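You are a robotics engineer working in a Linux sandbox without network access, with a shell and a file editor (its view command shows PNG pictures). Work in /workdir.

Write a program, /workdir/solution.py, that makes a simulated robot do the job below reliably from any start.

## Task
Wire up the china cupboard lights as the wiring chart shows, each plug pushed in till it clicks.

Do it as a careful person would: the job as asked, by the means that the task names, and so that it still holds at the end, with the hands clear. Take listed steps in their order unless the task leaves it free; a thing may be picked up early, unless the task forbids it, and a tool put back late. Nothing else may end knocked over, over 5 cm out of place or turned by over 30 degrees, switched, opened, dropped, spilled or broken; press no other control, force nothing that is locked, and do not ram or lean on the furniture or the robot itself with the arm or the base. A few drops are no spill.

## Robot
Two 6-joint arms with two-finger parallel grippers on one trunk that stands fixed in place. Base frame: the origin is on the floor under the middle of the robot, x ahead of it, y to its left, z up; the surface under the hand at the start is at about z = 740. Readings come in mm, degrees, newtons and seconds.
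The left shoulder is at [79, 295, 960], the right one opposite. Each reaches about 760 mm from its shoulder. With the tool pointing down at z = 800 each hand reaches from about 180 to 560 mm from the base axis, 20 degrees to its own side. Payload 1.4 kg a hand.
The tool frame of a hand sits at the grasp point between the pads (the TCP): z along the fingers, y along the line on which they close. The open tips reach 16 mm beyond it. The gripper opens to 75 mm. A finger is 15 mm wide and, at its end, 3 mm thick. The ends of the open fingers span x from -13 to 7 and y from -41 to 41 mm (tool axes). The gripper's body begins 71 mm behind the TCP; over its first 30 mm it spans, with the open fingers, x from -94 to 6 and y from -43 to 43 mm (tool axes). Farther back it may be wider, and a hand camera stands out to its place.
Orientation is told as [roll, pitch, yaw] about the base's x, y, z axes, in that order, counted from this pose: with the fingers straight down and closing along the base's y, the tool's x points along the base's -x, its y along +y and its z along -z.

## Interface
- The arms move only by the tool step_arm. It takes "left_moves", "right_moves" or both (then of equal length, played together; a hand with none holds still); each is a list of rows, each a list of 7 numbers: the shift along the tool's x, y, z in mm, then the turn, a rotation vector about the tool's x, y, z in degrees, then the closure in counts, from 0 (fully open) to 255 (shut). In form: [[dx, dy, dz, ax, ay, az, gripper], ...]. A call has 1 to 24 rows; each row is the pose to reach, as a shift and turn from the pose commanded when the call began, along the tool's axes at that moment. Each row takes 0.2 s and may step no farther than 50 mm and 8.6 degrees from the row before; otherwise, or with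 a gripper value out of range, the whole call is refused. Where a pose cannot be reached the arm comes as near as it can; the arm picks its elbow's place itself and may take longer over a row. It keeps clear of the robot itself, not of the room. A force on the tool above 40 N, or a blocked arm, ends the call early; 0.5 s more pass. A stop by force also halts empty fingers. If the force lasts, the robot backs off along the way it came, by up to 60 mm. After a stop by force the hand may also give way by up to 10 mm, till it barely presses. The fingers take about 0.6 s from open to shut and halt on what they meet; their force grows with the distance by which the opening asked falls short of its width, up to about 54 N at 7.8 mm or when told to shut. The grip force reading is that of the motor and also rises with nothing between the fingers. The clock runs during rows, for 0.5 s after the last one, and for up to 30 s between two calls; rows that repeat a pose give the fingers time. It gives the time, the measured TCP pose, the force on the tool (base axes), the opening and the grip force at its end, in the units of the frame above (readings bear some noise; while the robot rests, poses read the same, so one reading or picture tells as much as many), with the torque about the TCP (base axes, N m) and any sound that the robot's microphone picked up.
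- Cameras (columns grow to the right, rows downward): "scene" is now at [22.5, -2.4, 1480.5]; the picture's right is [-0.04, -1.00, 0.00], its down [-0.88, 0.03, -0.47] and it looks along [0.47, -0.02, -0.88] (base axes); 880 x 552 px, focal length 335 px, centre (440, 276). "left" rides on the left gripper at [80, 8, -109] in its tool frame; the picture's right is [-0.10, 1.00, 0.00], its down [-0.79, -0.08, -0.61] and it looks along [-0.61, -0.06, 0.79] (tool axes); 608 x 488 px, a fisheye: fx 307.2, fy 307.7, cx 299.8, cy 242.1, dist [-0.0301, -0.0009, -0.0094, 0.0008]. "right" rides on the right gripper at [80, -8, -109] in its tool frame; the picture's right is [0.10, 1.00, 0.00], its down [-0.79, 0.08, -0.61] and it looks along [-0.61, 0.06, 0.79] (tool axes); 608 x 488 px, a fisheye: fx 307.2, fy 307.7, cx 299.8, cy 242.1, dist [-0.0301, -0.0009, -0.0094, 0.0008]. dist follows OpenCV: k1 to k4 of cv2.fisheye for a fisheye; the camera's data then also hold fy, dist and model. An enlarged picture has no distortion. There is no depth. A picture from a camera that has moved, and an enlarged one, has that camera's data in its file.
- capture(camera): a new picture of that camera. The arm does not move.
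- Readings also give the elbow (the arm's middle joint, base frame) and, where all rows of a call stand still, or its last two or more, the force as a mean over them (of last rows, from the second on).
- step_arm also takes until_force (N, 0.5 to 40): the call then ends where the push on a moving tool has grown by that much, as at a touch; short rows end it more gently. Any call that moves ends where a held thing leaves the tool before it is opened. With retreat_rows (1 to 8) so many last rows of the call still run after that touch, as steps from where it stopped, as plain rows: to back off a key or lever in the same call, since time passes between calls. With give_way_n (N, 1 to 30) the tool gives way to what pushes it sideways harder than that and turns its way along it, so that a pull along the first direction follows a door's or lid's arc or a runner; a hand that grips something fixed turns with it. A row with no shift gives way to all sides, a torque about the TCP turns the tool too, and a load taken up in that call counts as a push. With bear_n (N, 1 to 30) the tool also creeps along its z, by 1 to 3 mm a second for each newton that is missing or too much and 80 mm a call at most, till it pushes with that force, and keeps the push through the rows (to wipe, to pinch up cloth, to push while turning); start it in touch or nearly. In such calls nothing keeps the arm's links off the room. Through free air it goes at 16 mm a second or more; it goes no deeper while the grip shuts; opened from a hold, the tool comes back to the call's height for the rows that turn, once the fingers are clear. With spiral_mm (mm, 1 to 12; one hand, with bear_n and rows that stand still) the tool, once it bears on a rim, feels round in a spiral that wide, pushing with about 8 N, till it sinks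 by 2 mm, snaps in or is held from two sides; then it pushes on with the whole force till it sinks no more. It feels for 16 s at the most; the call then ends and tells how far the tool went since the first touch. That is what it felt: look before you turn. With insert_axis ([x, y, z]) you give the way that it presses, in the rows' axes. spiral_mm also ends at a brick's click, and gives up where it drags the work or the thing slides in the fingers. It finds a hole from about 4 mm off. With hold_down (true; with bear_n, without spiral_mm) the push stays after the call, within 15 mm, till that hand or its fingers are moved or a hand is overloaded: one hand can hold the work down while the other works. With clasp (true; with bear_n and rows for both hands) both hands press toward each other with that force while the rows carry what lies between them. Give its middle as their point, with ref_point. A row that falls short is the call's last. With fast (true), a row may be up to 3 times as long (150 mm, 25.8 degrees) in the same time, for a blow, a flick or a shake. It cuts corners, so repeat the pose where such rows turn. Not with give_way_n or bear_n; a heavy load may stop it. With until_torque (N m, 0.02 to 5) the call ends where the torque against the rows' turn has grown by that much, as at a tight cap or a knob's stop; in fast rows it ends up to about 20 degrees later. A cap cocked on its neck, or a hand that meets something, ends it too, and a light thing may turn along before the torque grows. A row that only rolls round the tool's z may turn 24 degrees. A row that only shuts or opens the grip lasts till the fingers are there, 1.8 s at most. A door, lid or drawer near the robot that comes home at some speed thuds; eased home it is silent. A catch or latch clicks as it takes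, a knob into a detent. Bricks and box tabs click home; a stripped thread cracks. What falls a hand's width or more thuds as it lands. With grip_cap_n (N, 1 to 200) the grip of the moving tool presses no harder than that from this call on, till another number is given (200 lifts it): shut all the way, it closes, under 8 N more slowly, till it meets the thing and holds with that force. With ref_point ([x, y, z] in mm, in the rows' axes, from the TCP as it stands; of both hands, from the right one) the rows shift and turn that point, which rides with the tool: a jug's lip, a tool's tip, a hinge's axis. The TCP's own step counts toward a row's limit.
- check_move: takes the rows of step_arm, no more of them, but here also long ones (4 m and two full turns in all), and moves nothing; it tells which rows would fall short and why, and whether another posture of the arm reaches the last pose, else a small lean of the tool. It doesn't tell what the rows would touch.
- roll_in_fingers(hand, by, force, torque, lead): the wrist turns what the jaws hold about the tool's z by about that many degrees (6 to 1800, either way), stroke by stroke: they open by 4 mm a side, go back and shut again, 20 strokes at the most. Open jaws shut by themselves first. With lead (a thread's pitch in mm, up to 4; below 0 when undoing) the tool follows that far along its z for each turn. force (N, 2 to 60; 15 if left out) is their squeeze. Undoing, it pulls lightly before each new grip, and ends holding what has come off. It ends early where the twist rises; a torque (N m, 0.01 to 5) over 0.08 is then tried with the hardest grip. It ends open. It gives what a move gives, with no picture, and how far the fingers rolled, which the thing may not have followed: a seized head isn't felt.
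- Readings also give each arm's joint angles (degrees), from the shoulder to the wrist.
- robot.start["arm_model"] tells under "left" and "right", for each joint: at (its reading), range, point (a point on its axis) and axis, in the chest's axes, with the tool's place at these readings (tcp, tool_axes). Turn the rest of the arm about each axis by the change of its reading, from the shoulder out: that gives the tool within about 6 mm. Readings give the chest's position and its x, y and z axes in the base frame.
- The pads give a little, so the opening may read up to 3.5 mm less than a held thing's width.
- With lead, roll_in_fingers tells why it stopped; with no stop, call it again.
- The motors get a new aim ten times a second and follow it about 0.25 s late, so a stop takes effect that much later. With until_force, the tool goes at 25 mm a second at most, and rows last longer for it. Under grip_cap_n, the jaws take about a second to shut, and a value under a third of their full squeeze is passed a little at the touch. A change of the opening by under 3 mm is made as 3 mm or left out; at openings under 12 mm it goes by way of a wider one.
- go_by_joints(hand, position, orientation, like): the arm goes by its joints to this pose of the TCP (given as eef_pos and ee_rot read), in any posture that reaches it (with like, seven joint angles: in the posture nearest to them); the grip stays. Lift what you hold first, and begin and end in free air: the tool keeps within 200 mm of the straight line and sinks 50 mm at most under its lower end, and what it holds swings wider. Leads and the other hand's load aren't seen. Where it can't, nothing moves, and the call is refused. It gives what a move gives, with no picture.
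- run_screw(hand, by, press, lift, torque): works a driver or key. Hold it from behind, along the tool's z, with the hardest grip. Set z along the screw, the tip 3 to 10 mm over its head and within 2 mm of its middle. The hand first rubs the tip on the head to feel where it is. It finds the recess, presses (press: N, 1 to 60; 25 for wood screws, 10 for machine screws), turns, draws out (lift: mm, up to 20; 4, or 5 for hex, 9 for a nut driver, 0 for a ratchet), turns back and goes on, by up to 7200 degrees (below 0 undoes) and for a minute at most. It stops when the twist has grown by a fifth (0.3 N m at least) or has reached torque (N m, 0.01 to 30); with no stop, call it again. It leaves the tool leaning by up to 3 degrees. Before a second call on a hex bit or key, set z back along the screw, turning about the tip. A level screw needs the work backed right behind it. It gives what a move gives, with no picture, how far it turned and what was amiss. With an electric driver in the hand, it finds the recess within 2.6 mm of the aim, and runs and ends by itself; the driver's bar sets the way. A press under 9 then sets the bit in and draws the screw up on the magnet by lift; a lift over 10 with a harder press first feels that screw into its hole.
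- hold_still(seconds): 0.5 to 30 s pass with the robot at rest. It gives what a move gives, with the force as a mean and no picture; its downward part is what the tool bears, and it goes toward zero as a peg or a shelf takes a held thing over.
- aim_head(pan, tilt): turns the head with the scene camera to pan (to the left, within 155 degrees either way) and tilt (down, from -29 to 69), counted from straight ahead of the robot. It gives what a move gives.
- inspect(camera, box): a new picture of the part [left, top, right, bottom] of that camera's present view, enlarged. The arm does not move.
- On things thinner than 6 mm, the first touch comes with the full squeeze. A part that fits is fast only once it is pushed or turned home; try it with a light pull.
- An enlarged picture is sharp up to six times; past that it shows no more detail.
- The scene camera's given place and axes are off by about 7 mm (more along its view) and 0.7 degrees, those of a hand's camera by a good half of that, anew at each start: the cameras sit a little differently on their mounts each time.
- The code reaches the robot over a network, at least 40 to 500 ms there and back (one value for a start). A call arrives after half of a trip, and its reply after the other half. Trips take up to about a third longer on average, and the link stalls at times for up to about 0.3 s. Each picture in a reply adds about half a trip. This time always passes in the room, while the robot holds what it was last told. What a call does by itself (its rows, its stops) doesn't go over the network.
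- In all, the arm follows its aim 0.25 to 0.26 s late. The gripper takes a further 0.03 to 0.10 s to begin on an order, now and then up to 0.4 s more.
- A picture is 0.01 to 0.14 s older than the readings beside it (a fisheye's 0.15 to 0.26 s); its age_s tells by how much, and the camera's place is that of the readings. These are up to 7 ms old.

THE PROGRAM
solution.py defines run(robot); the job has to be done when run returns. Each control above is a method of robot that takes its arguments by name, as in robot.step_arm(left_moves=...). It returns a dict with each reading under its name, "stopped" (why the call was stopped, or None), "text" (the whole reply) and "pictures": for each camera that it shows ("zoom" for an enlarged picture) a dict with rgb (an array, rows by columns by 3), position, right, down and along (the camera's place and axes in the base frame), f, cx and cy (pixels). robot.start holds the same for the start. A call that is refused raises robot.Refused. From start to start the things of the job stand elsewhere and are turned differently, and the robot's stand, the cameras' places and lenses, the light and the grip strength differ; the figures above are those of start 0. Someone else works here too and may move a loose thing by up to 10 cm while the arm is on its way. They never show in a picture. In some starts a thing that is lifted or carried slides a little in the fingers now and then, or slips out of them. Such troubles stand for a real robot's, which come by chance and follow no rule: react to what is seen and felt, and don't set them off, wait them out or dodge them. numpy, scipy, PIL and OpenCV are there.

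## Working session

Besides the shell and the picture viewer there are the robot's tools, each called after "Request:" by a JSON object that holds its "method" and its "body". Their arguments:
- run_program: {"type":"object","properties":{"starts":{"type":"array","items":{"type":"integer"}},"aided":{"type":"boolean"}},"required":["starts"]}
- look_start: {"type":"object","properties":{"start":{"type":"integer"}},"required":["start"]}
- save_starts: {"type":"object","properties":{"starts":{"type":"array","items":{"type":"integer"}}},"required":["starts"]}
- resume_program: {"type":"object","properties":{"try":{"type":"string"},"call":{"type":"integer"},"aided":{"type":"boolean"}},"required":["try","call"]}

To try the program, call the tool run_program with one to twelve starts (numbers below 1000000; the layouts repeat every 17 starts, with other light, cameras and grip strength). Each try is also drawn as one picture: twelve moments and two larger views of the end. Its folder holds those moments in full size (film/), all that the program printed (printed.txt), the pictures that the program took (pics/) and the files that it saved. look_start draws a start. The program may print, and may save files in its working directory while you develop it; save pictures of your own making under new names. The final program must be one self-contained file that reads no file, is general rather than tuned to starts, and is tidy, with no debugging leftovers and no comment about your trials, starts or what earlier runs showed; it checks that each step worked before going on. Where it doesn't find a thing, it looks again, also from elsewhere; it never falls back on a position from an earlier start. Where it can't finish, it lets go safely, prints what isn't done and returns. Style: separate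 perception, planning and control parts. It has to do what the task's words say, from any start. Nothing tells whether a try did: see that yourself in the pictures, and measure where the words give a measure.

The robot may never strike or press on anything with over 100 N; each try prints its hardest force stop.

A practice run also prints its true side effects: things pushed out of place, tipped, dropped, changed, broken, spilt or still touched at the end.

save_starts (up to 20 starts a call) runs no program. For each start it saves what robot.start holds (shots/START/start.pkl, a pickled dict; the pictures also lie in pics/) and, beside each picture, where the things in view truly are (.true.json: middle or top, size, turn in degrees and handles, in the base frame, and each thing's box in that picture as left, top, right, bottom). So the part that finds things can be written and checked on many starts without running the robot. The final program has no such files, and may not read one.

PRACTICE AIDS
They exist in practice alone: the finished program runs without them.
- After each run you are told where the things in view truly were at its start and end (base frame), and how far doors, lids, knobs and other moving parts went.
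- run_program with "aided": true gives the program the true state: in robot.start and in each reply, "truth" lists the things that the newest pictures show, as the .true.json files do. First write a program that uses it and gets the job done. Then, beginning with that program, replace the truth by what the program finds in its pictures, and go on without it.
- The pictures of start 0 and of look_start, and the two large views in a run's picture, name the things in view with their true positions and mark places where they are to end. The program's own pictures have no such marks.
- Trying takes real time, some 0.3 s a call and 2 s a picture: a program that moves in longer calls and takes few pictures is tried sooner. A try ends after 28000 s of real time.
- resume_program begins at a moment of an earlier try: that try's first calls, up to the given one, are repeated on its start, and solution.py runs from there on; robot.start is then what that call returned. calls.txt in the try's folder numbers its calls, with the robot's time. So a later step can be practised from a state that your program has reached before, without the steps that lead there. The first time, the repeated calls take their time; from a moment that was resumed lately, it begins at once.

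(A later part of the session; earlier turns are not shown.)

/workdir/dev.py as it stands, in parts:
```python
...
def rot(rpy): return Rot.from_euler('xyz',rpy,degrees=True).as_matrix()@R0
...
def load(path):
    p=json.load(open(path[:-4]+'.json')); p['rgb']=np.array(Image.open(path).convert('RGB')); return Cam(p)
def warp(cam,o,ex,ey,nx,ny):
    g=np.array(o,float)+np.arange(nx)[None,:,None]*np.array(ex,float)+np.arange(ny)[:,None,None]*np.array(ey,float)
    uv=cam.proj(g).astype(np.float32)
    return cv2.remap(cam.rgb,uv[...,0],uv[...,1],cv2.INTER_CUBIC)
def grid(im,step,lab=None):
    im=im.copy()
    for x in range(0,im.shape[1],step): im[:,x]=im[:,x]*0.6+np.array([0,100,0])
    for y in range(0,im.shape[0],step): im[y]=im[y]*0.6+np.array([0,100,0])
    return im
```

View /workdir/tmp/a.png

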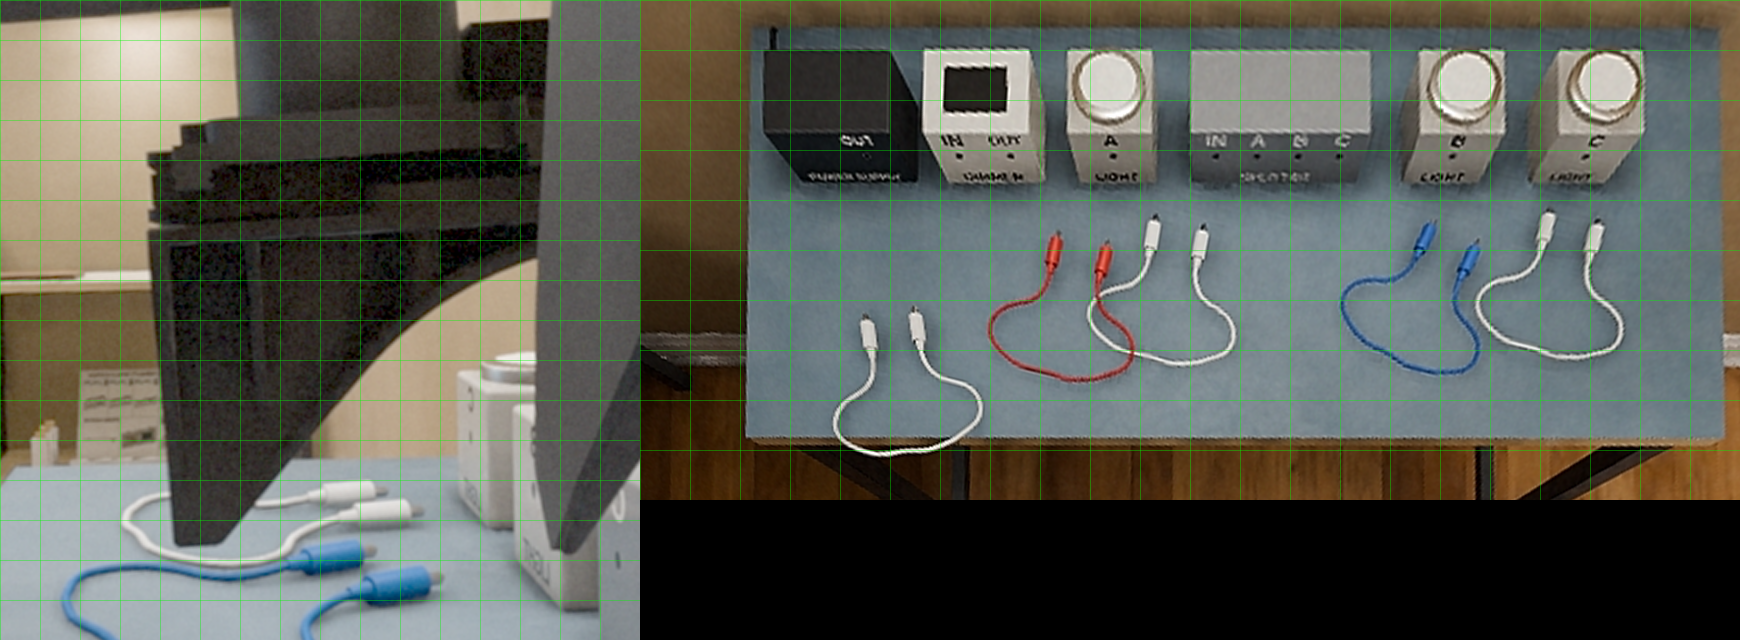

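View /workdir/tmp/b.png

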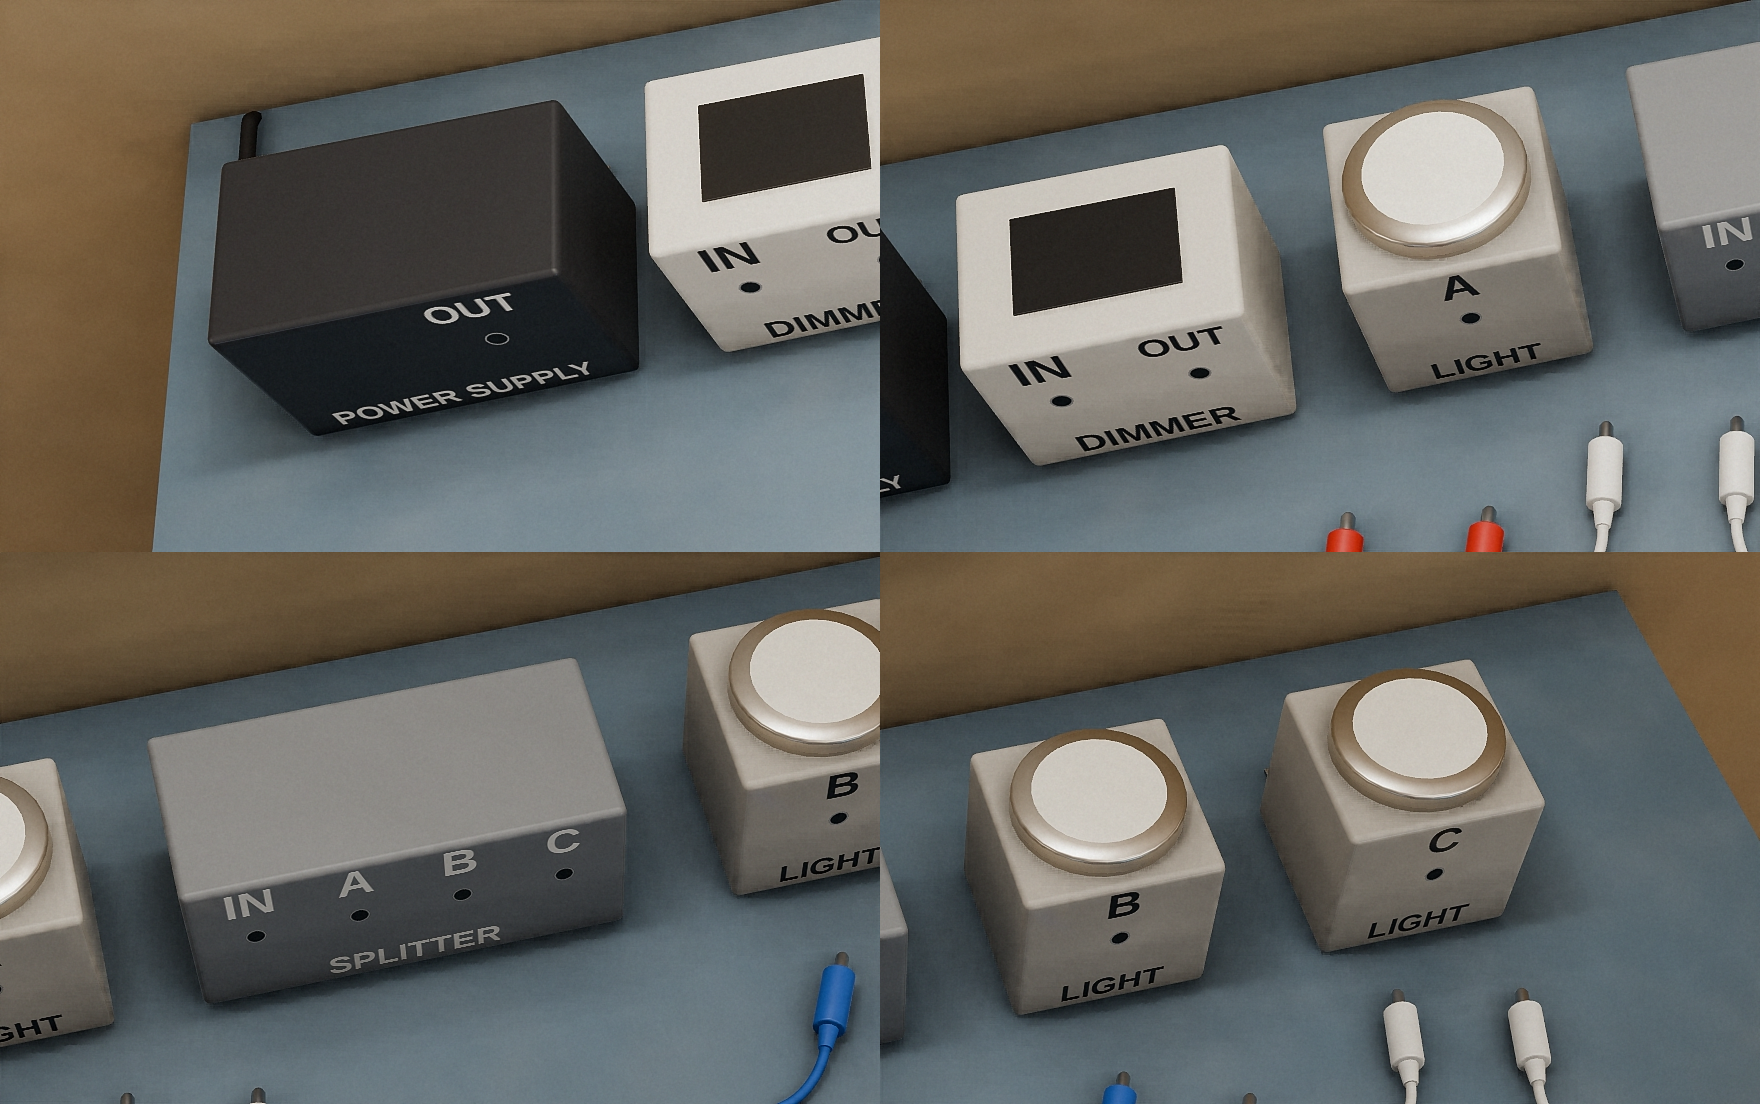

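```bash
cd /workdir && cat > kin.py <<'EOF'
from dev import *
from scipy.optimize import least_squares
class Kin:
    def __init__(s,m):
        s.idx=[i for i in range(7) if np.any(m['axis'][i])]
        s.at=np.array(m['at'])[s.idx]; s.rng=np.array(m['range'])[s.idx]
        s.pt=np.array(m['point'])[s.idx]+[0,0,960]; s.ax=np.array(m['axis'])[s.idx]; s.ax/=np.linalg.norm(s.ax,axis=1)[:,None]
        s.tcp=np.array(m['tcp'])+[0,0,960]; s.R=np.array(m['tool_axes']).T
    def fk(s,q):
        R=np.eye(3);t=np.zeros(3);J=[]
        for a,p,d in zip(s.ax,s.pt,np.radians(q-s.at)):
            J.append((R@a,R@p+t))
            r=Rot.from_rotvec(a*d).as_matrix()
            t=t+R@(p-r@p);R=R@r
        P=R@s.tcp+t
        return P,R@s.R,np.array([np.r_[np.cross(a,P-p),a*150] for a,p in J]).T
    def ik(s,P,R,q=None):
        q=(s.at if q is None else q).copy()
        for i in range(60):
            p,r,J=s.fk(q)
            e=np.r_[P-p,150*Rot.from_matrix(R@r.T).as_rotvec()]
            if np.linalg.norm(e)<0.3: break
            d=np.degrees(np.linalg.solve(J.T@J+100*np.eye(6),J.T@e))
            q=np.clip(q+d*min(1,15/np.abs(d).max()),s.rng[:,0]+2,s.rng[:,1]-2)
        return q,np.linalg.norm(e)
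if __name__=='__main__':
    d=pickle.load(open('shots/0/start.pkl','rb'))
    K=Kin(d['arm_model']['left'])
    for pitch,yaw,z in [(-30,0,790),(-30,0,758),(-30,45,758),(-30,-45,758),(-30,90,758),(-30,-90,758),(-30,-135,758),(0,0,758)]:
        print(pitch,yaw,z)
        for x in range(620,239,-40):
            print(x,''.join('#' if K.ik(np.array([x,y,z]),rot([0,pitch,yaw]))[1]<1 else '.' for y in range(600,-321,-40)))
    print('y from 600 to -320')
EOF
python3 kin.py | paste - - - - - - - - - - - 2>/dev/null | head -0; python3 kin.py > tmp/k.txt; pr -4 -t -w 130 -l 22 tmp/k.txt
cat > solution.py <<'EOF'
import numpy as np, pickle
def run(robot):
    for h,y in (('left',470),('right',-500)):
        r=robot.go_by_joints(hand=h,position=[230,y,1000],orientation=[0,0,0])
    sc=robot.capture(camera='scene')['pictures']['scene']
    def px(P):
        d=np.array(P)-sc['position']
        return np.stack([sc['cx']+sc['f']*(d@sc['right'])/(d@sc['along']), sc['cy']+sc['f']*(d@sc['down'])/(d@sc['along'])],-1)
    pl=np.array([t['centre'] for t in robot.start['truth'] if 'plug' in t['name']])
    yc=(pl[:,1].max()+pl[:,1].min())/2
    for y0,y1 in ((550,160),(200,-200),(-160,-550)):
        q=px([[x,y+yc,740] for x in (250,620) for y in (y0,y1)])
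        b=[max(0,int(q[:,0].min())),int(q[:,1].min()),min(880,int(q[:,0].max())),int(q[:,1].max())]
        r=robot.inspect(camera='scene',box=b)
    pickle.dump(robot.start['truth'],open('truth.pkl','wb'))
    for h in('left','right'):
        robot.capture(camera=h)
EOF
```

```text
-30 0 790			-30 45 758			-30 90 758			-30 -135 758
620 ..############..........	620 ..##########............	620 ........................	620 ........................
580 ################........	580 ##############..........	580 ..#######...............	580 ........................
540 #################.......	540 ###############.........	540 ############............	540 ........................
500 ##################......	500 ################........	500 ############............	500 ........................
460 ###################.....	460 #################.......	460 ###########.............	460 .............###........
420 ###################.....	420 ##################......	420 ###########.............	420 .............#####......
380 ####################....	380 ##################......	380 ##########..............	380 ............#######.....
340 ####################....	340 ###################.....	340 ##########..............	340 ............########....
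300 #####################...	300 ###################.....	300 #########...............	300 ............#########...
260 #####################...	260 ##################......	260 #########...............	260 ...........##########...
-30 0 758			-30 -45 758			-30 -90 758			0 0 758
620 ..############..........	620 ....##########..........	620 ........................	620 ........................
580 ################........	580 ..##############........	580 .......#######..........	580 ........................
540 #################.......	540 .#################......	540 ....############........	540 .....######.............
500 ##################......	500 ###################.....	500 ....##############......	500 ..############..........
460 ###################.....	460 ####################....	460 .....##############.....	460 ################........
420 ####################....	420 #####################...	420 .....###############....	420 #################.......
380 ####################....	380 #####################...	380 ......###############...	380 ##################......
340 #####################...	340 ######################..	340 ......################..	340 ###################.....
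300 #####################...	300 ######################..	300 .......###############..	300 ###################.....
260 #####################...	260 ######################..	260 .......################.	260 ####################....
y from 600 to -320
```

Request:
{"method": "run_program", "body": {"starts": [0,1,2,3,5,6,7,8,9,10,11,12], "aided": true}}

```text
start 0: the program ran to its end; ended at 7 s after 8 calls; force stops 0; side effects: none; picture: runs/005_start0/film.png
truly, at the start (base frame, mm): red lead middle [344.0, 139.0, 742.0]; red plug middle [421.0, 177.0, 746.0], turned -80.0 degrees; red plug middle [429.0, 128.0, 746.0], turned -81.0 degrees; blue lead middle [335.0, -81.0, 743.0]; blue plug middle [426.0, -100.0, 746.0], turned -116.0 degrees; blue plug middle [392.0, -137.0, 746.0], turned -116.0 degrees; white lead middle [304.0, 330.0, 742.0]; white plug middle [369.0, 388.0, 746.0], turned -65.0 degrees; white plug middle [390.0, 342.0, 746.0], turned -65.0 degrees; white lead middle [343.0, -4.0, 745.0]; white plug middle [424.0, 23.0, 746.0], turned -88.0 degrees; white plug middle [428.0, -29.0, 746.0], turned -91.0 degrees; white lead middle [279.0, -296.0, 742.0]; white plug middle [365.0, -291.0, 746.0], turned -103.0 degrees; white plug middle [354.0, -340.0, 746.0], turned -103.0 degrees
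truly, at the end (base frame, mm): red lead middle [344.0, 139.0, 742.0]; red plug middle [421.0, 177.0, 746.0], turned -80.0 degrees; red plug middle [429.0, 128.0, 746.0], turned -81.0 degrees; blue lead middle [335.0, -81.0, 743.0]; blue plug middle [426.0, -100.0, 746.0], turned -116.0 degrees; blue plug middle [392.0, -137.0, 746.0], turned -116.0 degrees; white lead middle [304.0, 330.0, 742.0]; white plug middle [369.0, 388.0, 746.0], turned -65.0 degrees; white plug middle [390.0, 342.0, 746.0], turned -65.0 degrees; white lead middle [343.0, -4.0, 745.0]; white plug middle [424.0, 23.0, 746.0], turned -88.0 degrees; white plug middle [428.0, -29.0, 746.0], turned -91.0 degrees; white lead middle [279.0, -296.0, 742.0]; white plug middle [365.0, -291.0, 746.0], turned -103.0 degrees; white plug middle [354.0, -340.0, 746.0], turned -103.0 degrees

start 1: the program ran to its end; ended at 5 s after 8 calls; force stops 0; side effects: none; picture: runs/005_start1/film.png
truly, at the start (base frame, mm): red lead middle [387.0, 178.0, 744.0]; red plug middle [456.0, 229.0, 746.0], turned -71.0 degrees; red plug middle [472.0, 182.0, 746.0], turned -70.0 degrees; blue lead middle [411.0, -96.0, 742.0]; blue plug middle [496.0, -108.0, 746.0], turned -114.0 degrees; blue plug middle [475.0, -153.0, 746.0], turned -114.0 degrees; white lead middle [377.0, 384.0, 742.0]; white plug middle [436.0, 447.0, 746.0], turned -60.0 degrees; white plug middle [461.0, 404.0, 746.0], turned -60.0 degrees; white lead middle [390.0, 80.0, 743.0]; white plug middle [475.0, 106.0, 747.0], turned -88.0 degrees; white plug middle [472.0, 56.0, 746.0], turned -89.0 degrees; white lead middle [362.0, -310.0, 742.0]; white plug middle [446.0, -292.0, 746.0], turned -95.0 degrees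; white plug middle [442.0, -342.0, 746.0], turned -95.0 degrees
truly, at the end (base frame, mm): red lead middle [387.0, 178.0, 744.0]; red plug middle [456.0, 229.0, 746.0], turned -71.0 degrees; red plug middle [472.0, 182.0, 746.0], turned -70.0 degrees; blue lead middle [411.0, -96.0, 742.0]; blue plug middle [496.0, -108.0, 746.0], turned -114.0 degrees; blue plug middle [475.0, -153.0, 746.0], turned -114.0 degrees; white lead middle [377.0, 384.0, 742.0]; white plug middle [436.0, 447.0, 746.0], turned -60.0 degrees; white plug middle [461.0, 404.0, 746.0], turned -60.0 degrees; white lead middle [390.0, 80.0, 743.0]; white plug middle [475.0, 106.0, 747.0], turned -88.0 degrees; white plug middle [472.0, 56.0, 746.0], turned -89.0 degrees; white lead middle [362.0, -310.0, 742.0]; white plug middle [446.0, -292.0, 746.0], turned -95.0 degrees; white plug middle [442.0, -342.0, 746.0], turned -95.0 degrees

start 2: the program ran to its end; ended at 8 s after 8 calls; force stops 0; side effects: none; picture: runs/005_start2/film.png
truly, at the start (base frame, mm): red lead middle [407.0, 14.0, 743.0]; red plug middle [487.0, 46.0, 746.0], turned -85.0 degrees; red plug middle [491.0, -3.0, 746.0], turned -85.0 degrees; blue lead middle [409.0, -335.0, 742.0]; blue plug middle [488.0, -300.0, 746.0], turned -83.0 degrees; blue plug middle [494.0, -350.0, 746.0], turned -83.0 degrees; white lead middle [356.0, 216.0, 742.0]; white plug middle [437.0, 248.0, 746.0], turned -85.0 degrees; white plug middle [441.0, 199.0, 746.0], turned -85.0 degrees; white lead middle [410.0, -115.0, 744.0]; white plug middle [494.0, -92.0, 746.0], turned -92.0 degrees; white plug middle [492.0, -142.0, 746.0], turned -92.0 degrees; white lead middle [413.0, -524.0, 742.0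]; white plug middle [489.0, -485.0, 746.0], turned -80.0 degrees; white plug middle [498.0, -534.0, 746.0], turned -80.0 degrees
truly, at the end (base frame, mm): red lead middle [407.0, 14.0, 743.0]; red plug middle [487.0, 46.0, 746.0], turned -85.0 degrees; red plug middle [491.0, -3.0, 746.0], turned -85.0 degrees; blue lead middle [409.0, -335.0, 742.0]; blue plug middle [488.0, -300.0, 746.0], turned -83.0 degrees; blue plug middle [494.0, -350.0, 746.0], turned -83.0 degrees; white lead middle [356.0, 216.0, 742.0]; white plug middle [437.0, 248.0, 746.0], turned -85.0 degrees; white plug middle [441.0, 199.0, 746.0], turned -85.0 degrees; white lead middle [410.0, -115.0, 744.0]; white plug middle [494.0, -92.0, 746.0], turned -92.0 degrees; white plug middle [492.0, -142.0, 746.0], turned -92.0 degrees; white lead middle [413.0, -524.0, 742.0]; white plug middle [489.0, -485.0, 746.0], turned -80.0 degrees; white plug middle [498.0, -534.0, 746.0], turned -80.0 degrees

start 3: the program ran to its end; ended at 5 s after 8 calls; force stops 0; side effects: none; picture: runs/005_start3/film.png
truly, at the start (base frame, mm): red lead middle [309.0, 79.0, 742.0]; red plug middle [393.0, 59.0, 746.0], turned -120.0 degrees; red plug middle [368.0, 16.0, 746.0], turned -120.0 degrees; blue lead middle [384.0, -262.0, 744.0]; blue plug middle [469.0, -279.0, 746.0], turned -119.0 degrees; blue plug middle [445.0, -323.0, 746.0], turned -119.0 degrees; white lead middle [317.0, 240.0, 742.0]; white plug middle [402.0, 225.0, 746.0], turned -117.0 degrees; white plug middle [379.0, 181.0, 746.0], turned -117.0 degrees; white lead middle [381.0, -194.0, 743.0]; white plug middle [460.0, -159.0, 746.0], turned -83.0 degrees; white plug middle [466.0, -207.0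, 747.0], turned -82.0 degrees; white lead middle [308.0, -430.0, 742.0]; white plug middle [384.0, -388.0, 746.0], turned -78.0 degrees; white plug middle [394.0, -437.0, 746.0], turned -78.0 degrees
truly, at the end (base frame, mm): red lead middle [309.0, 79.0, 742.0]; red plug middle [393.0, 59.0, 746.0], turned -120.0 degrees; red plug middle [368.0, 16.0, 746.0], turned -120.0 degrees; blue lead middle [384.0, -262.0, 744.0]; blue plug middle [469.0, -279.0, 746.0], turned -119.0 degrees; blue plug middle [445.0, -323.0, 746.0], turned -119.0 degrees; white lead middle [317.0, 240.0, 742.0]; white plug middle [402.0, 225.0, 746.0], turned -117.0 degrees; white plug middle [379.0, 181.0, 746.0], turned -117.0 degrees; white lead middle [381.0, -194.0, 743.0]; white plug middle [460.0, -159.0, 746.0], turned -83.0 degrees; white plug middle [466.0, -207.0, 747.0], turned -82.0 degrees; white lead middle [308.0, -430.0, 742.0]; white plug middle [384.0, -388.0, 746.0], turned -78.0 degrees; white plug middle [394.0, -437.0, 746.0], turned -78.0 degrees

start 5: the program ran to its end; ended at 8 s after 8 calls; force stops 0; side effects: none; picture: runs/005_start5/film.png
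truly, at the start (base frame, mm): red lead middle [395.0, 59.0, 742.0]; red plug middle [464.0, 110.0, 746.0], turned -71.0 degrees; red plug middle [481.0, 64.0, 746.0], turned -70.0 degrees; blue lead middle [370.0, -250.0, 744.0]; blue plug middle [453.0, -263.0, 747.0], turned -115.0 degrees; blue plug middle [436.0, -308.0, 746.0], turned -115.0 degrees; white lead middle [362.0, 242.0, 742.0]; white plug middle [436.0, 287.0, 746.0], turned -75.0 degrees; white plug middle [448.0, 239.0, 746.0], turned -75.0 degrees; white lead middle [382.0, -198.0, 742.0]; white plug middle [458.0, -156.0, 746.0], turned -78.0 degrees; white plug middle [468.0, -205.0, 746.0], turned -78.0 degrees; white lead middle [364.0, -406.0, 742.0]; white plug middle [451.0, -407.0, 746.0], turned -107.0 degrees; white plug middle [436.0, -454.0, 746.0], turned -107.0 degrees
truly, at the end (base frame, mm): red lead middle [395.0, 59.0, 742.0]; red plug middle [464.0, 110.0, 746.0], turned -71.0 degrees; red plug middle [481.0, 64.0, 746.0], turned -70.0 degrees; blue lead middle [370.0, -250.0, 744.0]; blue plug middle [453.0, -263.0, 747.0], turned -115.0 degrees; blue plug middle [436.0, -308.0, 746.0], turned -115.0 degrees; white lead middle [362.0, 242.0, 742.0]; white plug middle [436.0, 287.0, 746.0], turned -75.0 degrees; white plug middle [448.0, 239.0, 746.0], turned -75.0 degrees; white lead middle [382.0, -198.0, 742.0]; white plug middle [458.0, -156.0, 746.0], turned -78.0 degrees; white plug middle [468.0, -205.0, 746.0], turned -78.0 degrees; white lead middle [364.0, -406.0, 742.0]; white plug middle [451.0, -407.0, 746.0], turned -107.0 degrees; white plug middle [436.0, -454.0, 746.0], turned -107.0 degrees

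start 6: the program ran to its end; ended at 5 s after 8 calls; force stops 0; side effects: none; picture: runs/005_start6/film.png
truly, at the start (base frame, mm): red lead middle [333.0, 167.0, 744.0]; red plug middle [421.0, 159.0, 746.0], turned -112.0 degrees; red plug middle [398.0, 113.0, 746.0], turned -112.0 degrees; blue lead middle [337.0, -184.0, 744.0]; blue plug middle [420.0, -210.0, 746.0], turned -123.0 degrees; blue plug middle [394.0, -251.0, 746.0], turned -126.0 degrees; white lead middle [343.0, 263.0, 743.0]; white plug middle [413.0, 314.0, 746.0], turned -72.0 degrees; white plug middle [429.0, 267.0, 746.0], turned -71.0 degrees; white lead middle [336.0, -128.0, 743.0]; white plug middle [411.0, -78.0, 746.0], turned -73.0 degrees; white plug middle [419.0, -127.0, 747.0], turned -72.0 degrees; white lead middle [355.0, -471.0, 742.0]; white plug middle [432.0, -432.0, 746.0], turned -80.0 degrees; white plug middle [441.0, -481.0, 746.0], turned -80.0 degrees
truly, at the end (base frame, mm): red lead middle [333.0, 167.0, 744.0]; red plug middle [421.0, 159.0, 746.0], turned -112.0 degrees; red plug middle [398.0, 113.0, 746.0], turned -112.0 degrees; blue lead middle [337.0, -184.0, 744.0]; blue plug middle [420.0, -210.0, 746.0], turned -123.0 degrees; blue plug middle [394.0, -251.0, 746.0], turned -126.0 degrees; white lead middle [343.0, 263.0, 743.0]; white plug middle [413.0, 314.0, 746.0], turned -72.0 degrees; white plug middle [429.0, 267.0, 746.0], turned -71.0 degrees; white lead middle [336.0, -128.0, 743.0]; white plug middle [411.0, -78.0, 746.0], turned -73.0 degrees; white plug middle [419.0, -127.0, 747.0], turned -72.0 degrees; white lead middle [355.0, -471.0, 742.0]; white plug middle [432.0, -432.0, 746.0], turned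 -80.0 degrees; white plug middle [441.0, -481.0, 746.0], turned -80.0 degrees

start 7: the program ran to its end; ended at 4 s after 8 calls; force stops 0; side effects: none; picture: runs/005_start7/film.png
truly, at the start (base frame, mm): red lead middle [289.0, 46.0, 742.0]; red plug middle [355.0, 101.0, 746.0], turned -67.0 degrees; red plug middle [375.0, 55.0, 746.0], turned -67.0 degrees; blue lead middle [318.0, -183.0, 743.0]; blue plug middle [397.0, -147.0, 747.0], turned -84.0 degrees; blue plug middle [403.0, -197.0, 747.0], turned -82.0 degrees; white lead middle [309.0, 273.0, 742.0]; white plug middle [385.0, 315.0, 746.0], turned -78.0 degrees; white plug middle [395.0, 266.0, 746.0], turned -78.0 degrees; white lead middle [404.0, -160.0, 742.0]; white plug middle [484.0, -126.0, 746.0], turned -84.0 degrees; white plug middle [489.0, -176.0, 746.0], turned -84.0 degrees; white lead middle [347.0, -356.0, 742.0]; white plug middle [432.0, -369.0, 746.0], turned -115.0 degrees; white plug middle [411.0, -414.0, 746.0], turned -115.0 degrees
truly, at the end (base frame, mm): red lead middle [289.0, 46.0, 742.0]; red plug middle [355.0, 101.0, 746.0], turned -67.0 degrees; red plug middle [375.0, 55.0, 746.0], turned -67.0 degrees; blue lead middle [318.0, -183.0, 743.0]; blue plug middle [397.0, -147.0, 747.0], turned -84.0 degrees; blue plug middle [403.0, -197.0, 747.0], turned -82.0 degrees; white lead middle [309.0, 273.0, 742.0]; white plug middle [385.0, 315.0, 746.0], turned -78.0 degrees; white plug middle [395.0, 266.0, 746.0], turned -78.0 degrees; white lead middle [404.0, -160.0, 742.0]; white plug middle [484.0, -126.0, 746.0], turned -84.0 degrees; white plug middle [489.0, -176.0, 746.0], turned -84.0 degrees; white lead middle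 [347.0, -356.0, 742.0]; white plug middle [432.0, -369.0, 746.0], turned -115.0 degrees; white plug middle [411.0, -414.0, 746.0], turned -115.0 degrees

start 8: the program ran to its end; ended at 7 s after 8 calls; force stops 0; side effects: none; picture: runs/005_start8/film.png
truly, at the start (base frame, mm): red lead middle [239.0, 87.0, 742.0]; red plug middle [319.0, 119.0, 746.0], turned -85.0 degrees; red plug middle [324.0, 70.0, 746.0], turned -85.0 degrees; blue lead middle [314.0, -246.0, 745.0]; blue plug middle [401.0, -232.0, 746.0], turned -97.0 degrees; blue plug middle [393.0, -283.0, 747.0], turned -101.0 degrees; white lead middle [342.0, 187.0, 742.0]; white plug middle [405.0, 246.0, 746.0], turned -64.0 degrees; white plug middle [427.0, 201.0, 746.0], turned -64.0 degrees; white lead middle [336.0, -122.0, 743.0]; white plug middle [424.0, -112.0, 746.0], turned -102.0 degrees; white plug middle [412.0, -169.0, 746.0], turned -105.0 degrees; white lead middle [322.0, -356.0, 742.0]; white plug middle [407.0, -341.0, 746.0], turned -97.0 degrees; white plug middle [401.0, -391.0, 746.0], turned -97.0 degrees
truly, at the end (base frame, mm): red lead middle [239.0, 87.0, 742.0]; red plug middle [319.0, 119.0, 746.0], turned -85.0 degrees; red plug middle [324.0, 70.0, 746.0], turned -85.0 degrees; blue lead middle [314.0, -246.0, 745.0]; blue plug middle [401.0, -232.0, 746.0], turned -97.0 degrees; blue plug middle [393.0, -283.0, 747.0], turned -101.0 degrees; white lead middle [342.0, 187.0, 742.0]; white plug middle [405.0, 246.0, 746.0], turned -64.0 degrees; white plug middle [427.0, 201.0, 746.0], turned -64.0 degrees; white lead middle [336.0, -122.0, 743.0]; white plug middle [424.0, -112.0, 746.0], turned -102.0 degrees; white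 plug middle [412.0, -169.0, 746.0], turned -105.0 degrees; white lead middle [322.0, -356.0, 742.0]; white plug middle [407.0, -341.0, 746.0], turned -97.0 degrees; white plug middle [401.0, -391.0, 746.0], turned -97.0 degrees

start 9: the program ran to its end; ended at 6 s after 8 calls; force stops 0; side effects: none; picture: runs/005_start9/film.png
truly, at the start (base frame, mm): red lead middle [352.0, 93.0, 742.0]; red plug middle [433.0, 122.0, 746.0], turned -87.0 degrees; red plug middle [436.0, 72.0, 746.0], turned -87.0 degrees; blue lead middle [415.0, -103.0, 747.0]; blue plug middle [501.0, -121.0, 746.0], turned -119.0 degrees; blue plug middle [472.0, -172.0, 746.0], turned -121.0 degrees; white lead middle [320.0, 293.0, 742.0]; white plug middle [393.0, 340.0, 746.0], turned -74.0 degrees; white plug middle [407.0, 292.0, 746.0], turned -74.0 degrees; white lead middle [401.0, -73.0, 742.0]; white plug middle [463.0, -21.0, 746.0], turned -68.0 degrees; white plug middle [491.0, -59.0, 746.0], turned -66.0 degrees; white lead middle [341.0, -362.0, 742.0]; white plug middle [424.0, -338.0, 746.0], turned -91.0 degrees; white plug middle [423.0, -388.0, 746.0], turned -91.0 degrees
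truly, at the end (base frame, mm): red lead middle [352.0, 93.0, 742.0]; red plug middle [433.0, 122.0, 746.0], turned -87.0 degrees; red plug middle [436.0, 72.0, 746.0], turned -87.0 degrees; blue lead middle [415.0, -103.0, 747.0]; blue plug middle [501.0, -121.0, 746.0], turned -119.0 degrees; blue plug middle [472.0, -172.0, 746.0], turned -121.0 degrees; white lead middle [320.0, 293.0, 742.0]; white plug middle [393.0, 340.0, 746.0], turned -74.0 degrees; white plug middle [407.0, 292.0, 746.0], turned -74.0 degrees; white lead middle [401.0, -73.0, 742.0]; white plug middle [463.0, -21.0, 746.0], turned -68.0 degrees; white plug middle [491.0, -59.0, 746.0], turned -66.0 degrees; white lead middle [341.0, -362.0, 742.0]; white plug middle [424.0, -338.0, 746.0], turned -91.0 degrees; white plug middle [423.0, -388.0, 746.0], turned -91.0 degrees

start 10: the program ran to its end; ended at 6 s after 8 calls; force stops 0; side effects: none; picture: runs/005_start10/film.png
truly, at the start (base frame, mm): red lead middle [318.0, 109.0, 742.0]; red plug middle [394.0, 149.0, 746.0], turned -79.0 degrees; red plug middle [404.0, 100.0, 746.0], turned -79.0 degrees; blue lead middle [390.0, -189.0, 742.0]; blue plug middle [457.0, -134.0, 746.0], turned -67.0 degrees; blue plug middle [476.0, -180.0, 746.0], turned -67.0 degrees; white lead middle [377.0, 376.0, 742.0]; white plug middle [462.0, 360.0, 746.0], turned -117.0 degrees; white plug middle [439.0, 316.0, 746.0], turned -117.0 degrees; white lead middle [390.0, -11.0, 742.0]; white plug middle [473.0, 9.0, 746.0], turned -93.0 degrees; white plug middle [471.0, -41.0, 746.0], turned -93.0 degrees; white lead middle [379.0, -365.0, 742.0]; white plug middle [462.0, -389.0, 746.0], turned -123.0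 degrees; white plug middle [435.0, -430.0, 746.0], turned -123.0 degrees
truly, at the end (base frame, mm): red lead middle [318.0, 109.0, 742.0]; red plug middle [394.0, 149.0, 746.0], turned -79.0 degrees; red plug middle [404.0, 100.0, 746.0], turned -79.0 degrees; blue lead middle [390.0, -189.0, 742.0]; blue plug middle [457.0, -134.0, 746.0], turned -67.0 degrees; blue plug middle [476.0, -180.0, 746.0], turned -67.0 degrees; white lead middle [377.0, 376.0, 742.0]; white plug middle [462.0, 360.0, 746.0], turned -117.0 degrees; white plug middle [439.0, 316.0, 746.0], turned -117.0 degrees; white lead middle [390.0, -11.0, 742.0]; white plug middle [473.0, 9.0, 746.0], turned -93.0 degrees; white plug middle [471.0, -41.0, 746.0], turned -93.0 degrees; white lead middle [379.0, -365.0, 742.0]; white plug middle [462.0, -389.0, 746.0], turned -123.0 degrees; white plug middle [435.0, -430.0, 746.0], turned -123.0 degrees

start 11: the program ran to its end; ended at 5 s after 8 calls; force stops 0; side effects: none; picture: runs/005_start11/film.png
truly, at the start (base frame, mm): red lead middle [322.0, 86.0, 742.0]; red plug middle [408.0, 84.0, 746.0], turned -108.0 degrees; red plug middle [393.0, 37.0, 746.0], turned -108.0 degrees; blue lead middle [392.0, -164.0, 742.0]; blue plug middle [475.0, -186.0, 746.0], turned -121.0 degrees; blue plug middle [450.0, -228.0, 746.0], turned -121.0 degrees; white lead middle [297.0, 253.0, 742.0]; white plug middle [383.0, 250.0, 746.0], turned -109.0 degrees; white plug middle [367.0, 203.0, 746.0], turned -109.0 degrees; white lead middle [386.0, -43.0, 743.0]; white plug middle [471.0, -20.0, 746.0], turned -94.0 degrees; white plug middle [468.0, -69.0, 746.0], turned -94.0 degrees; white lead middle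 [338.0, -462.0, 742.0]; white plug middle [414.0, -422.0, 746.0], turned -79.0 degrees; white plug middle [424.0, -471.0, 746.0], turned -79.0 degrees
truly, at the end (base frame, mm): red lead middle [322.0, 86.0, 742.0]; red plug middle [408.0, 84.0, 746.0], turned -108.0 degrees; red plug middle [393.0, 37.0, 746.0], turned -108.0 degrees; blue lead middle [392.0, -164.0, 742.0]; blue plug middle [475.0, -186.0, 746.0], turned -121.0 degrees; blue plug middle [450.0, -228.0, 746.0], turned -121.0 degrees; white lead middle [297.0, 253.0, 742.0]; white plug middle [383.0, 250.0, 746.0], turned -109.0 degrees; white plug middle [367.0, 203.0, 746.0], turned -109.0 degrees; white lead middle [386.0, -43.0, 743.0]; white plug middle [471.0, -20.0, 746.0], turned -94.0 degrees; white plug middle [468.0, -69.0, 746.0], turned -94.0 degrees; white lead middle [338.0, -462.0, 742.0]; white plug middle [414.0, -422.0, 746.0], turned -79.0 degrees; white plug middle [424.0, -471.0, 746.0], turned -79.0 degrees

start 12: the program ran to its end; ended at 5 s after 8 calls; force stops 0; side effects: none; picture: runs/005_start12/film.png
truly, at the start (base frame, mm): red lead middle [407.0, 206.0, 745.0]; red plug middle [488.0, 176.0, 746.0], turned -129.0 degrees; red plug middle [456.0, 138.0, 746.0], turned -129.0 degrees; blue lead middle [404.0, -241.0, 744.0]; blue plug middle [493.0, -242.0, 747.0], turned -111.0 degrees; blue plug middle [469.0, -287.0, 746.0], turned -103.0 degrees; white lead middle [355.0, 344.0, 742.0]; white plug middle [438.0, 319.0, 746.0], turned -124.0 degrees; white plug middle [410.0, 278.0, 746.0], turned -124.0 degrees; white lead middle [398.0, -163.0, 744.0]; white plug middle [444.0, -106.0, 746.0], turned -62.0 degrees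; white plug middle [492.0, -131.0, 746.0], turned -57.0 degrees; white lead middle [345.0, -325.0, 743.0]; white plug middle [433.0, -347.0, 746.0], turned -120.0 degrees; white plug middle [400.0, -390.0, 746.0], turned -122.0 degrees
truly, at the end (base frame, mm): red lead middle [407.0, 206.0, 745.0]; red plug middle [488.0, 176.0, 746.0], turned -129.0 degrees; red plug middle [456.0, 138.0, 746.0], turned -129.0 degrees; blue lead middle [404.0, -241.0, 744.0]; blue plug middle [493.0, -242.0, 747.0], turned -111.0 degrees; blue plug middle [469.0, -287.0, 746.0], turned -103.0 degrees; white lead middle [355.0, 344.0, 742.0]; white plug middle [438.0, 319.0, 746.0], turned -124.0 degrees; white plug middle [410.0, 278.0, 746.0], turned -124.0 degrees; white lead middle [398.0, -163.0, 744.0]; white plug middle [444.0, -106.0, 746.0], turned -62.0 degrees; white plug middle [492.0, -131.0, 746.0], turned -57.0 degrees; white lead middle [345.0, -325.0, 743.0]; white plug middle [433.0, -347.0, 746.0], turned -120.0 degrees; white plug middle [400.0, -390.0, 746.0], turned -122.0 degrees
```

```bash
cd /workdir && python3 -c "
from dev import *
import glob
rows=[]
for s in [0,1,2,3,5,6,7,8,9,10,11,12]:
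    f=sorted(glob.glob(f'runs/005_start{s}/pics/*scene.png'))[-1]
    c=load(f)
    a=warp(c,[680,550,740],[0,-1.5,0],[-1.5,0,0],800,310)
    rows.append(grid(a,100))
M=np.vstack([np.hstack(rows[i:i+2]) for i in range(0,12,2)])
Image.fromarray(M).save('tmp/a.png')
"
```

```text
(no output)
```

View /workdir/tmp/a.png

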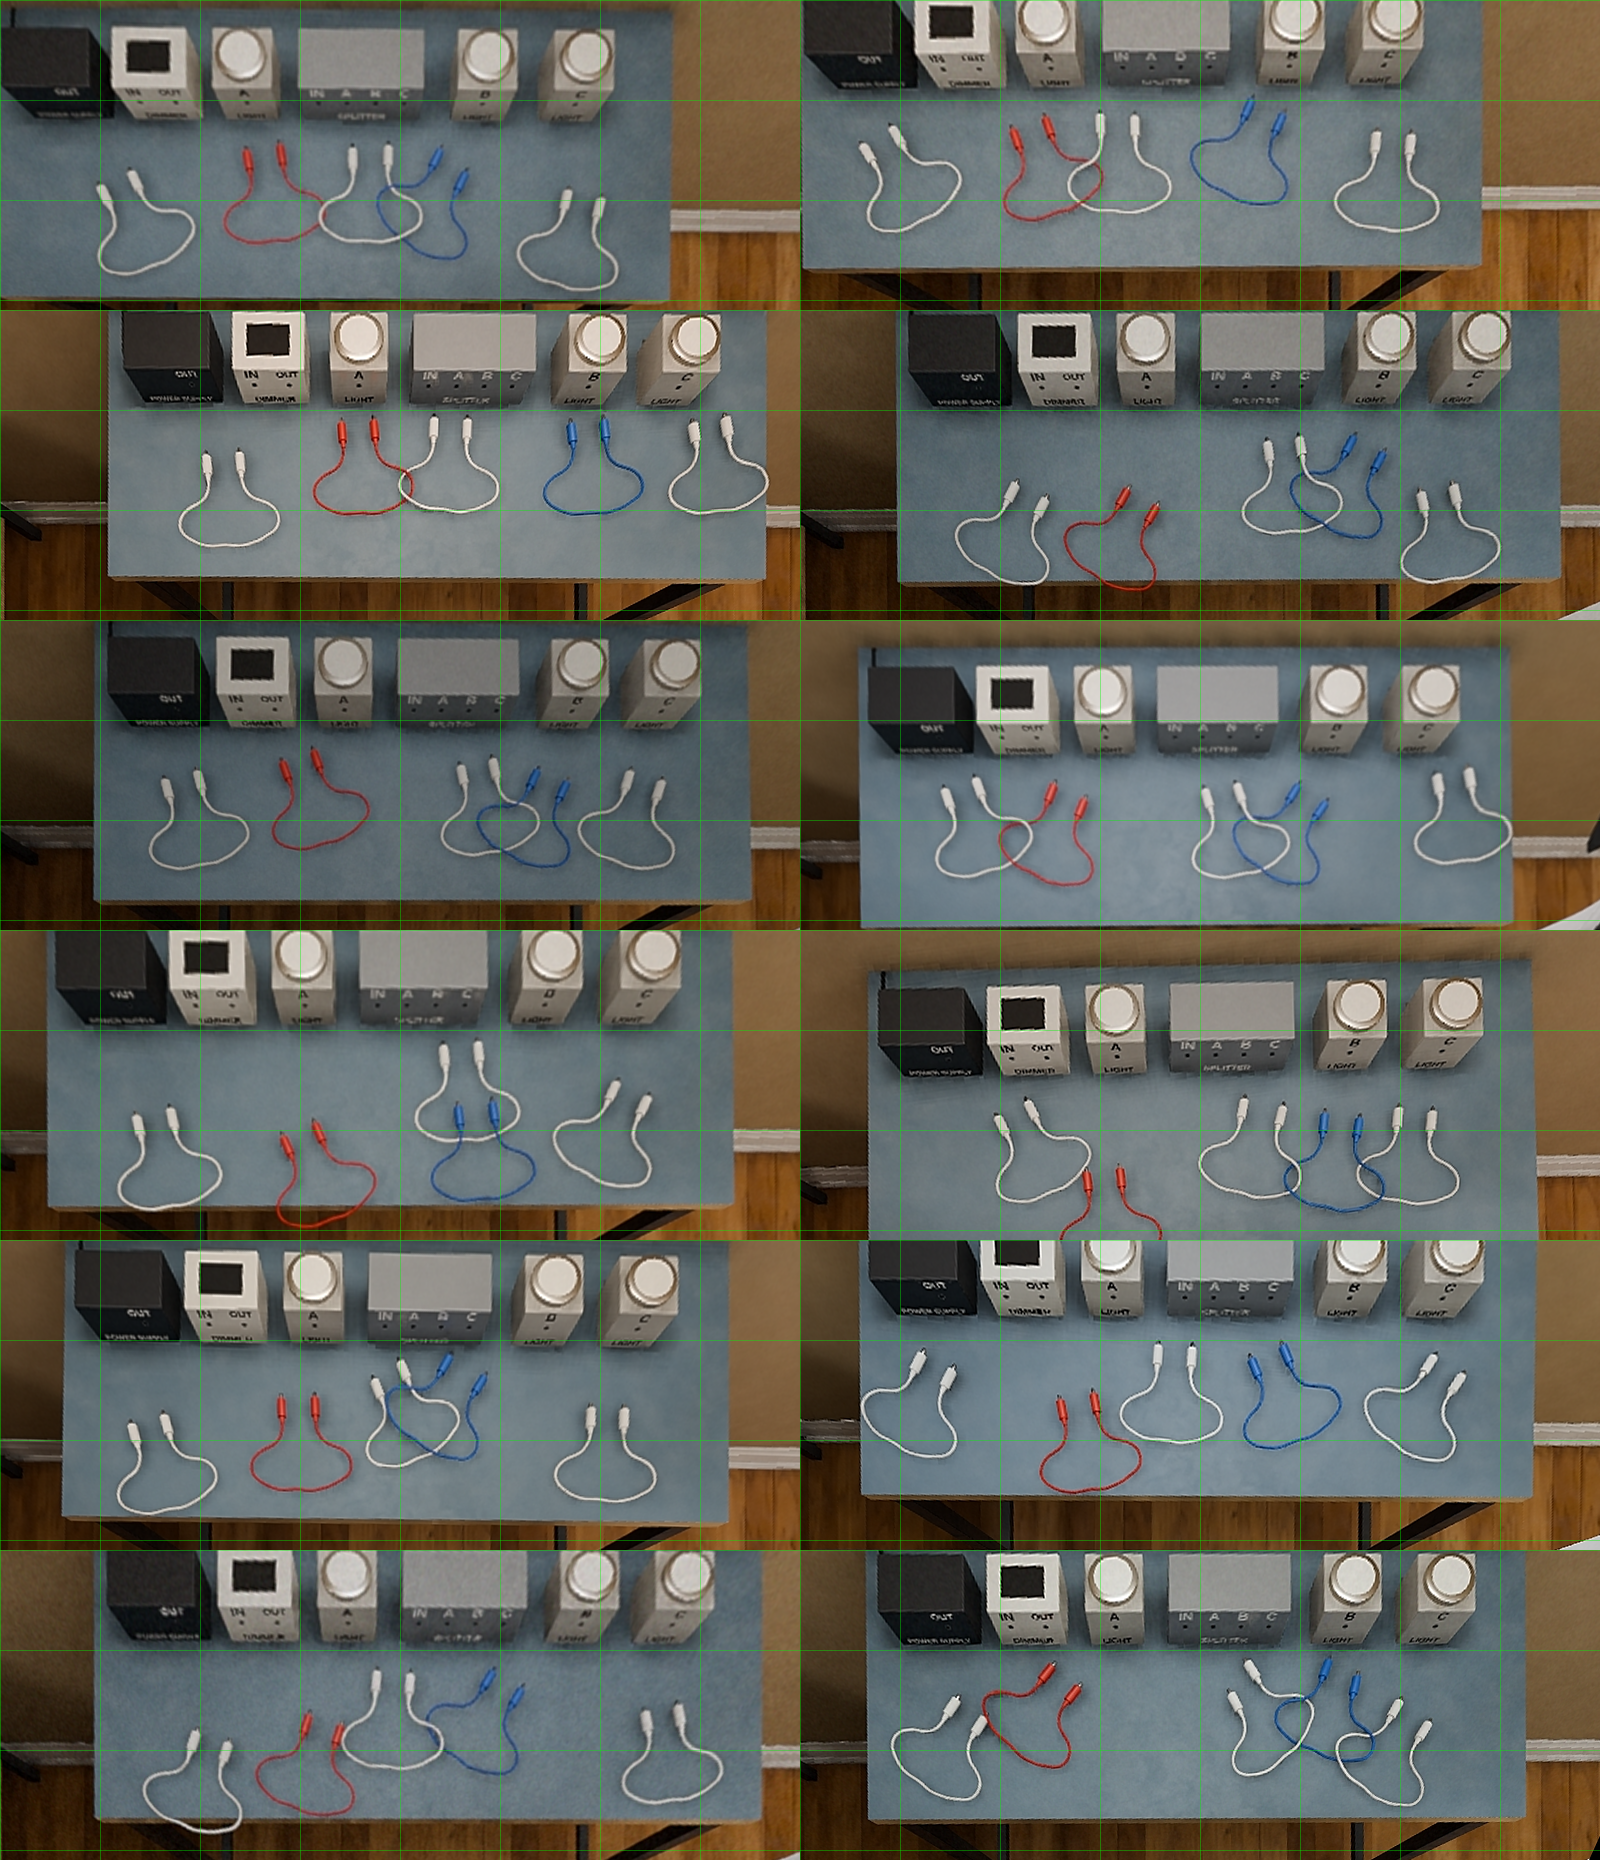

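```bash
cd /workdir && python3 -c "
from dev import *
rows=[]
for n in ['016_left','021_right','025_right','028_right','032_right','035_right']:
    c=load(f'runs/004_start4/pics/{n}.png')
    c.rgb=(255*(c.rgb/255.)**0.7).astype(np.uint8)
    a=warp(c,[517,420,850],[0,-.5,0],[0,0,-.5],1720,250)
    rows.append(grid(a,100))
Image.fromarray(np.vstack(rows)).save('tmp/a.png')
"
```

```text
(no output)
```

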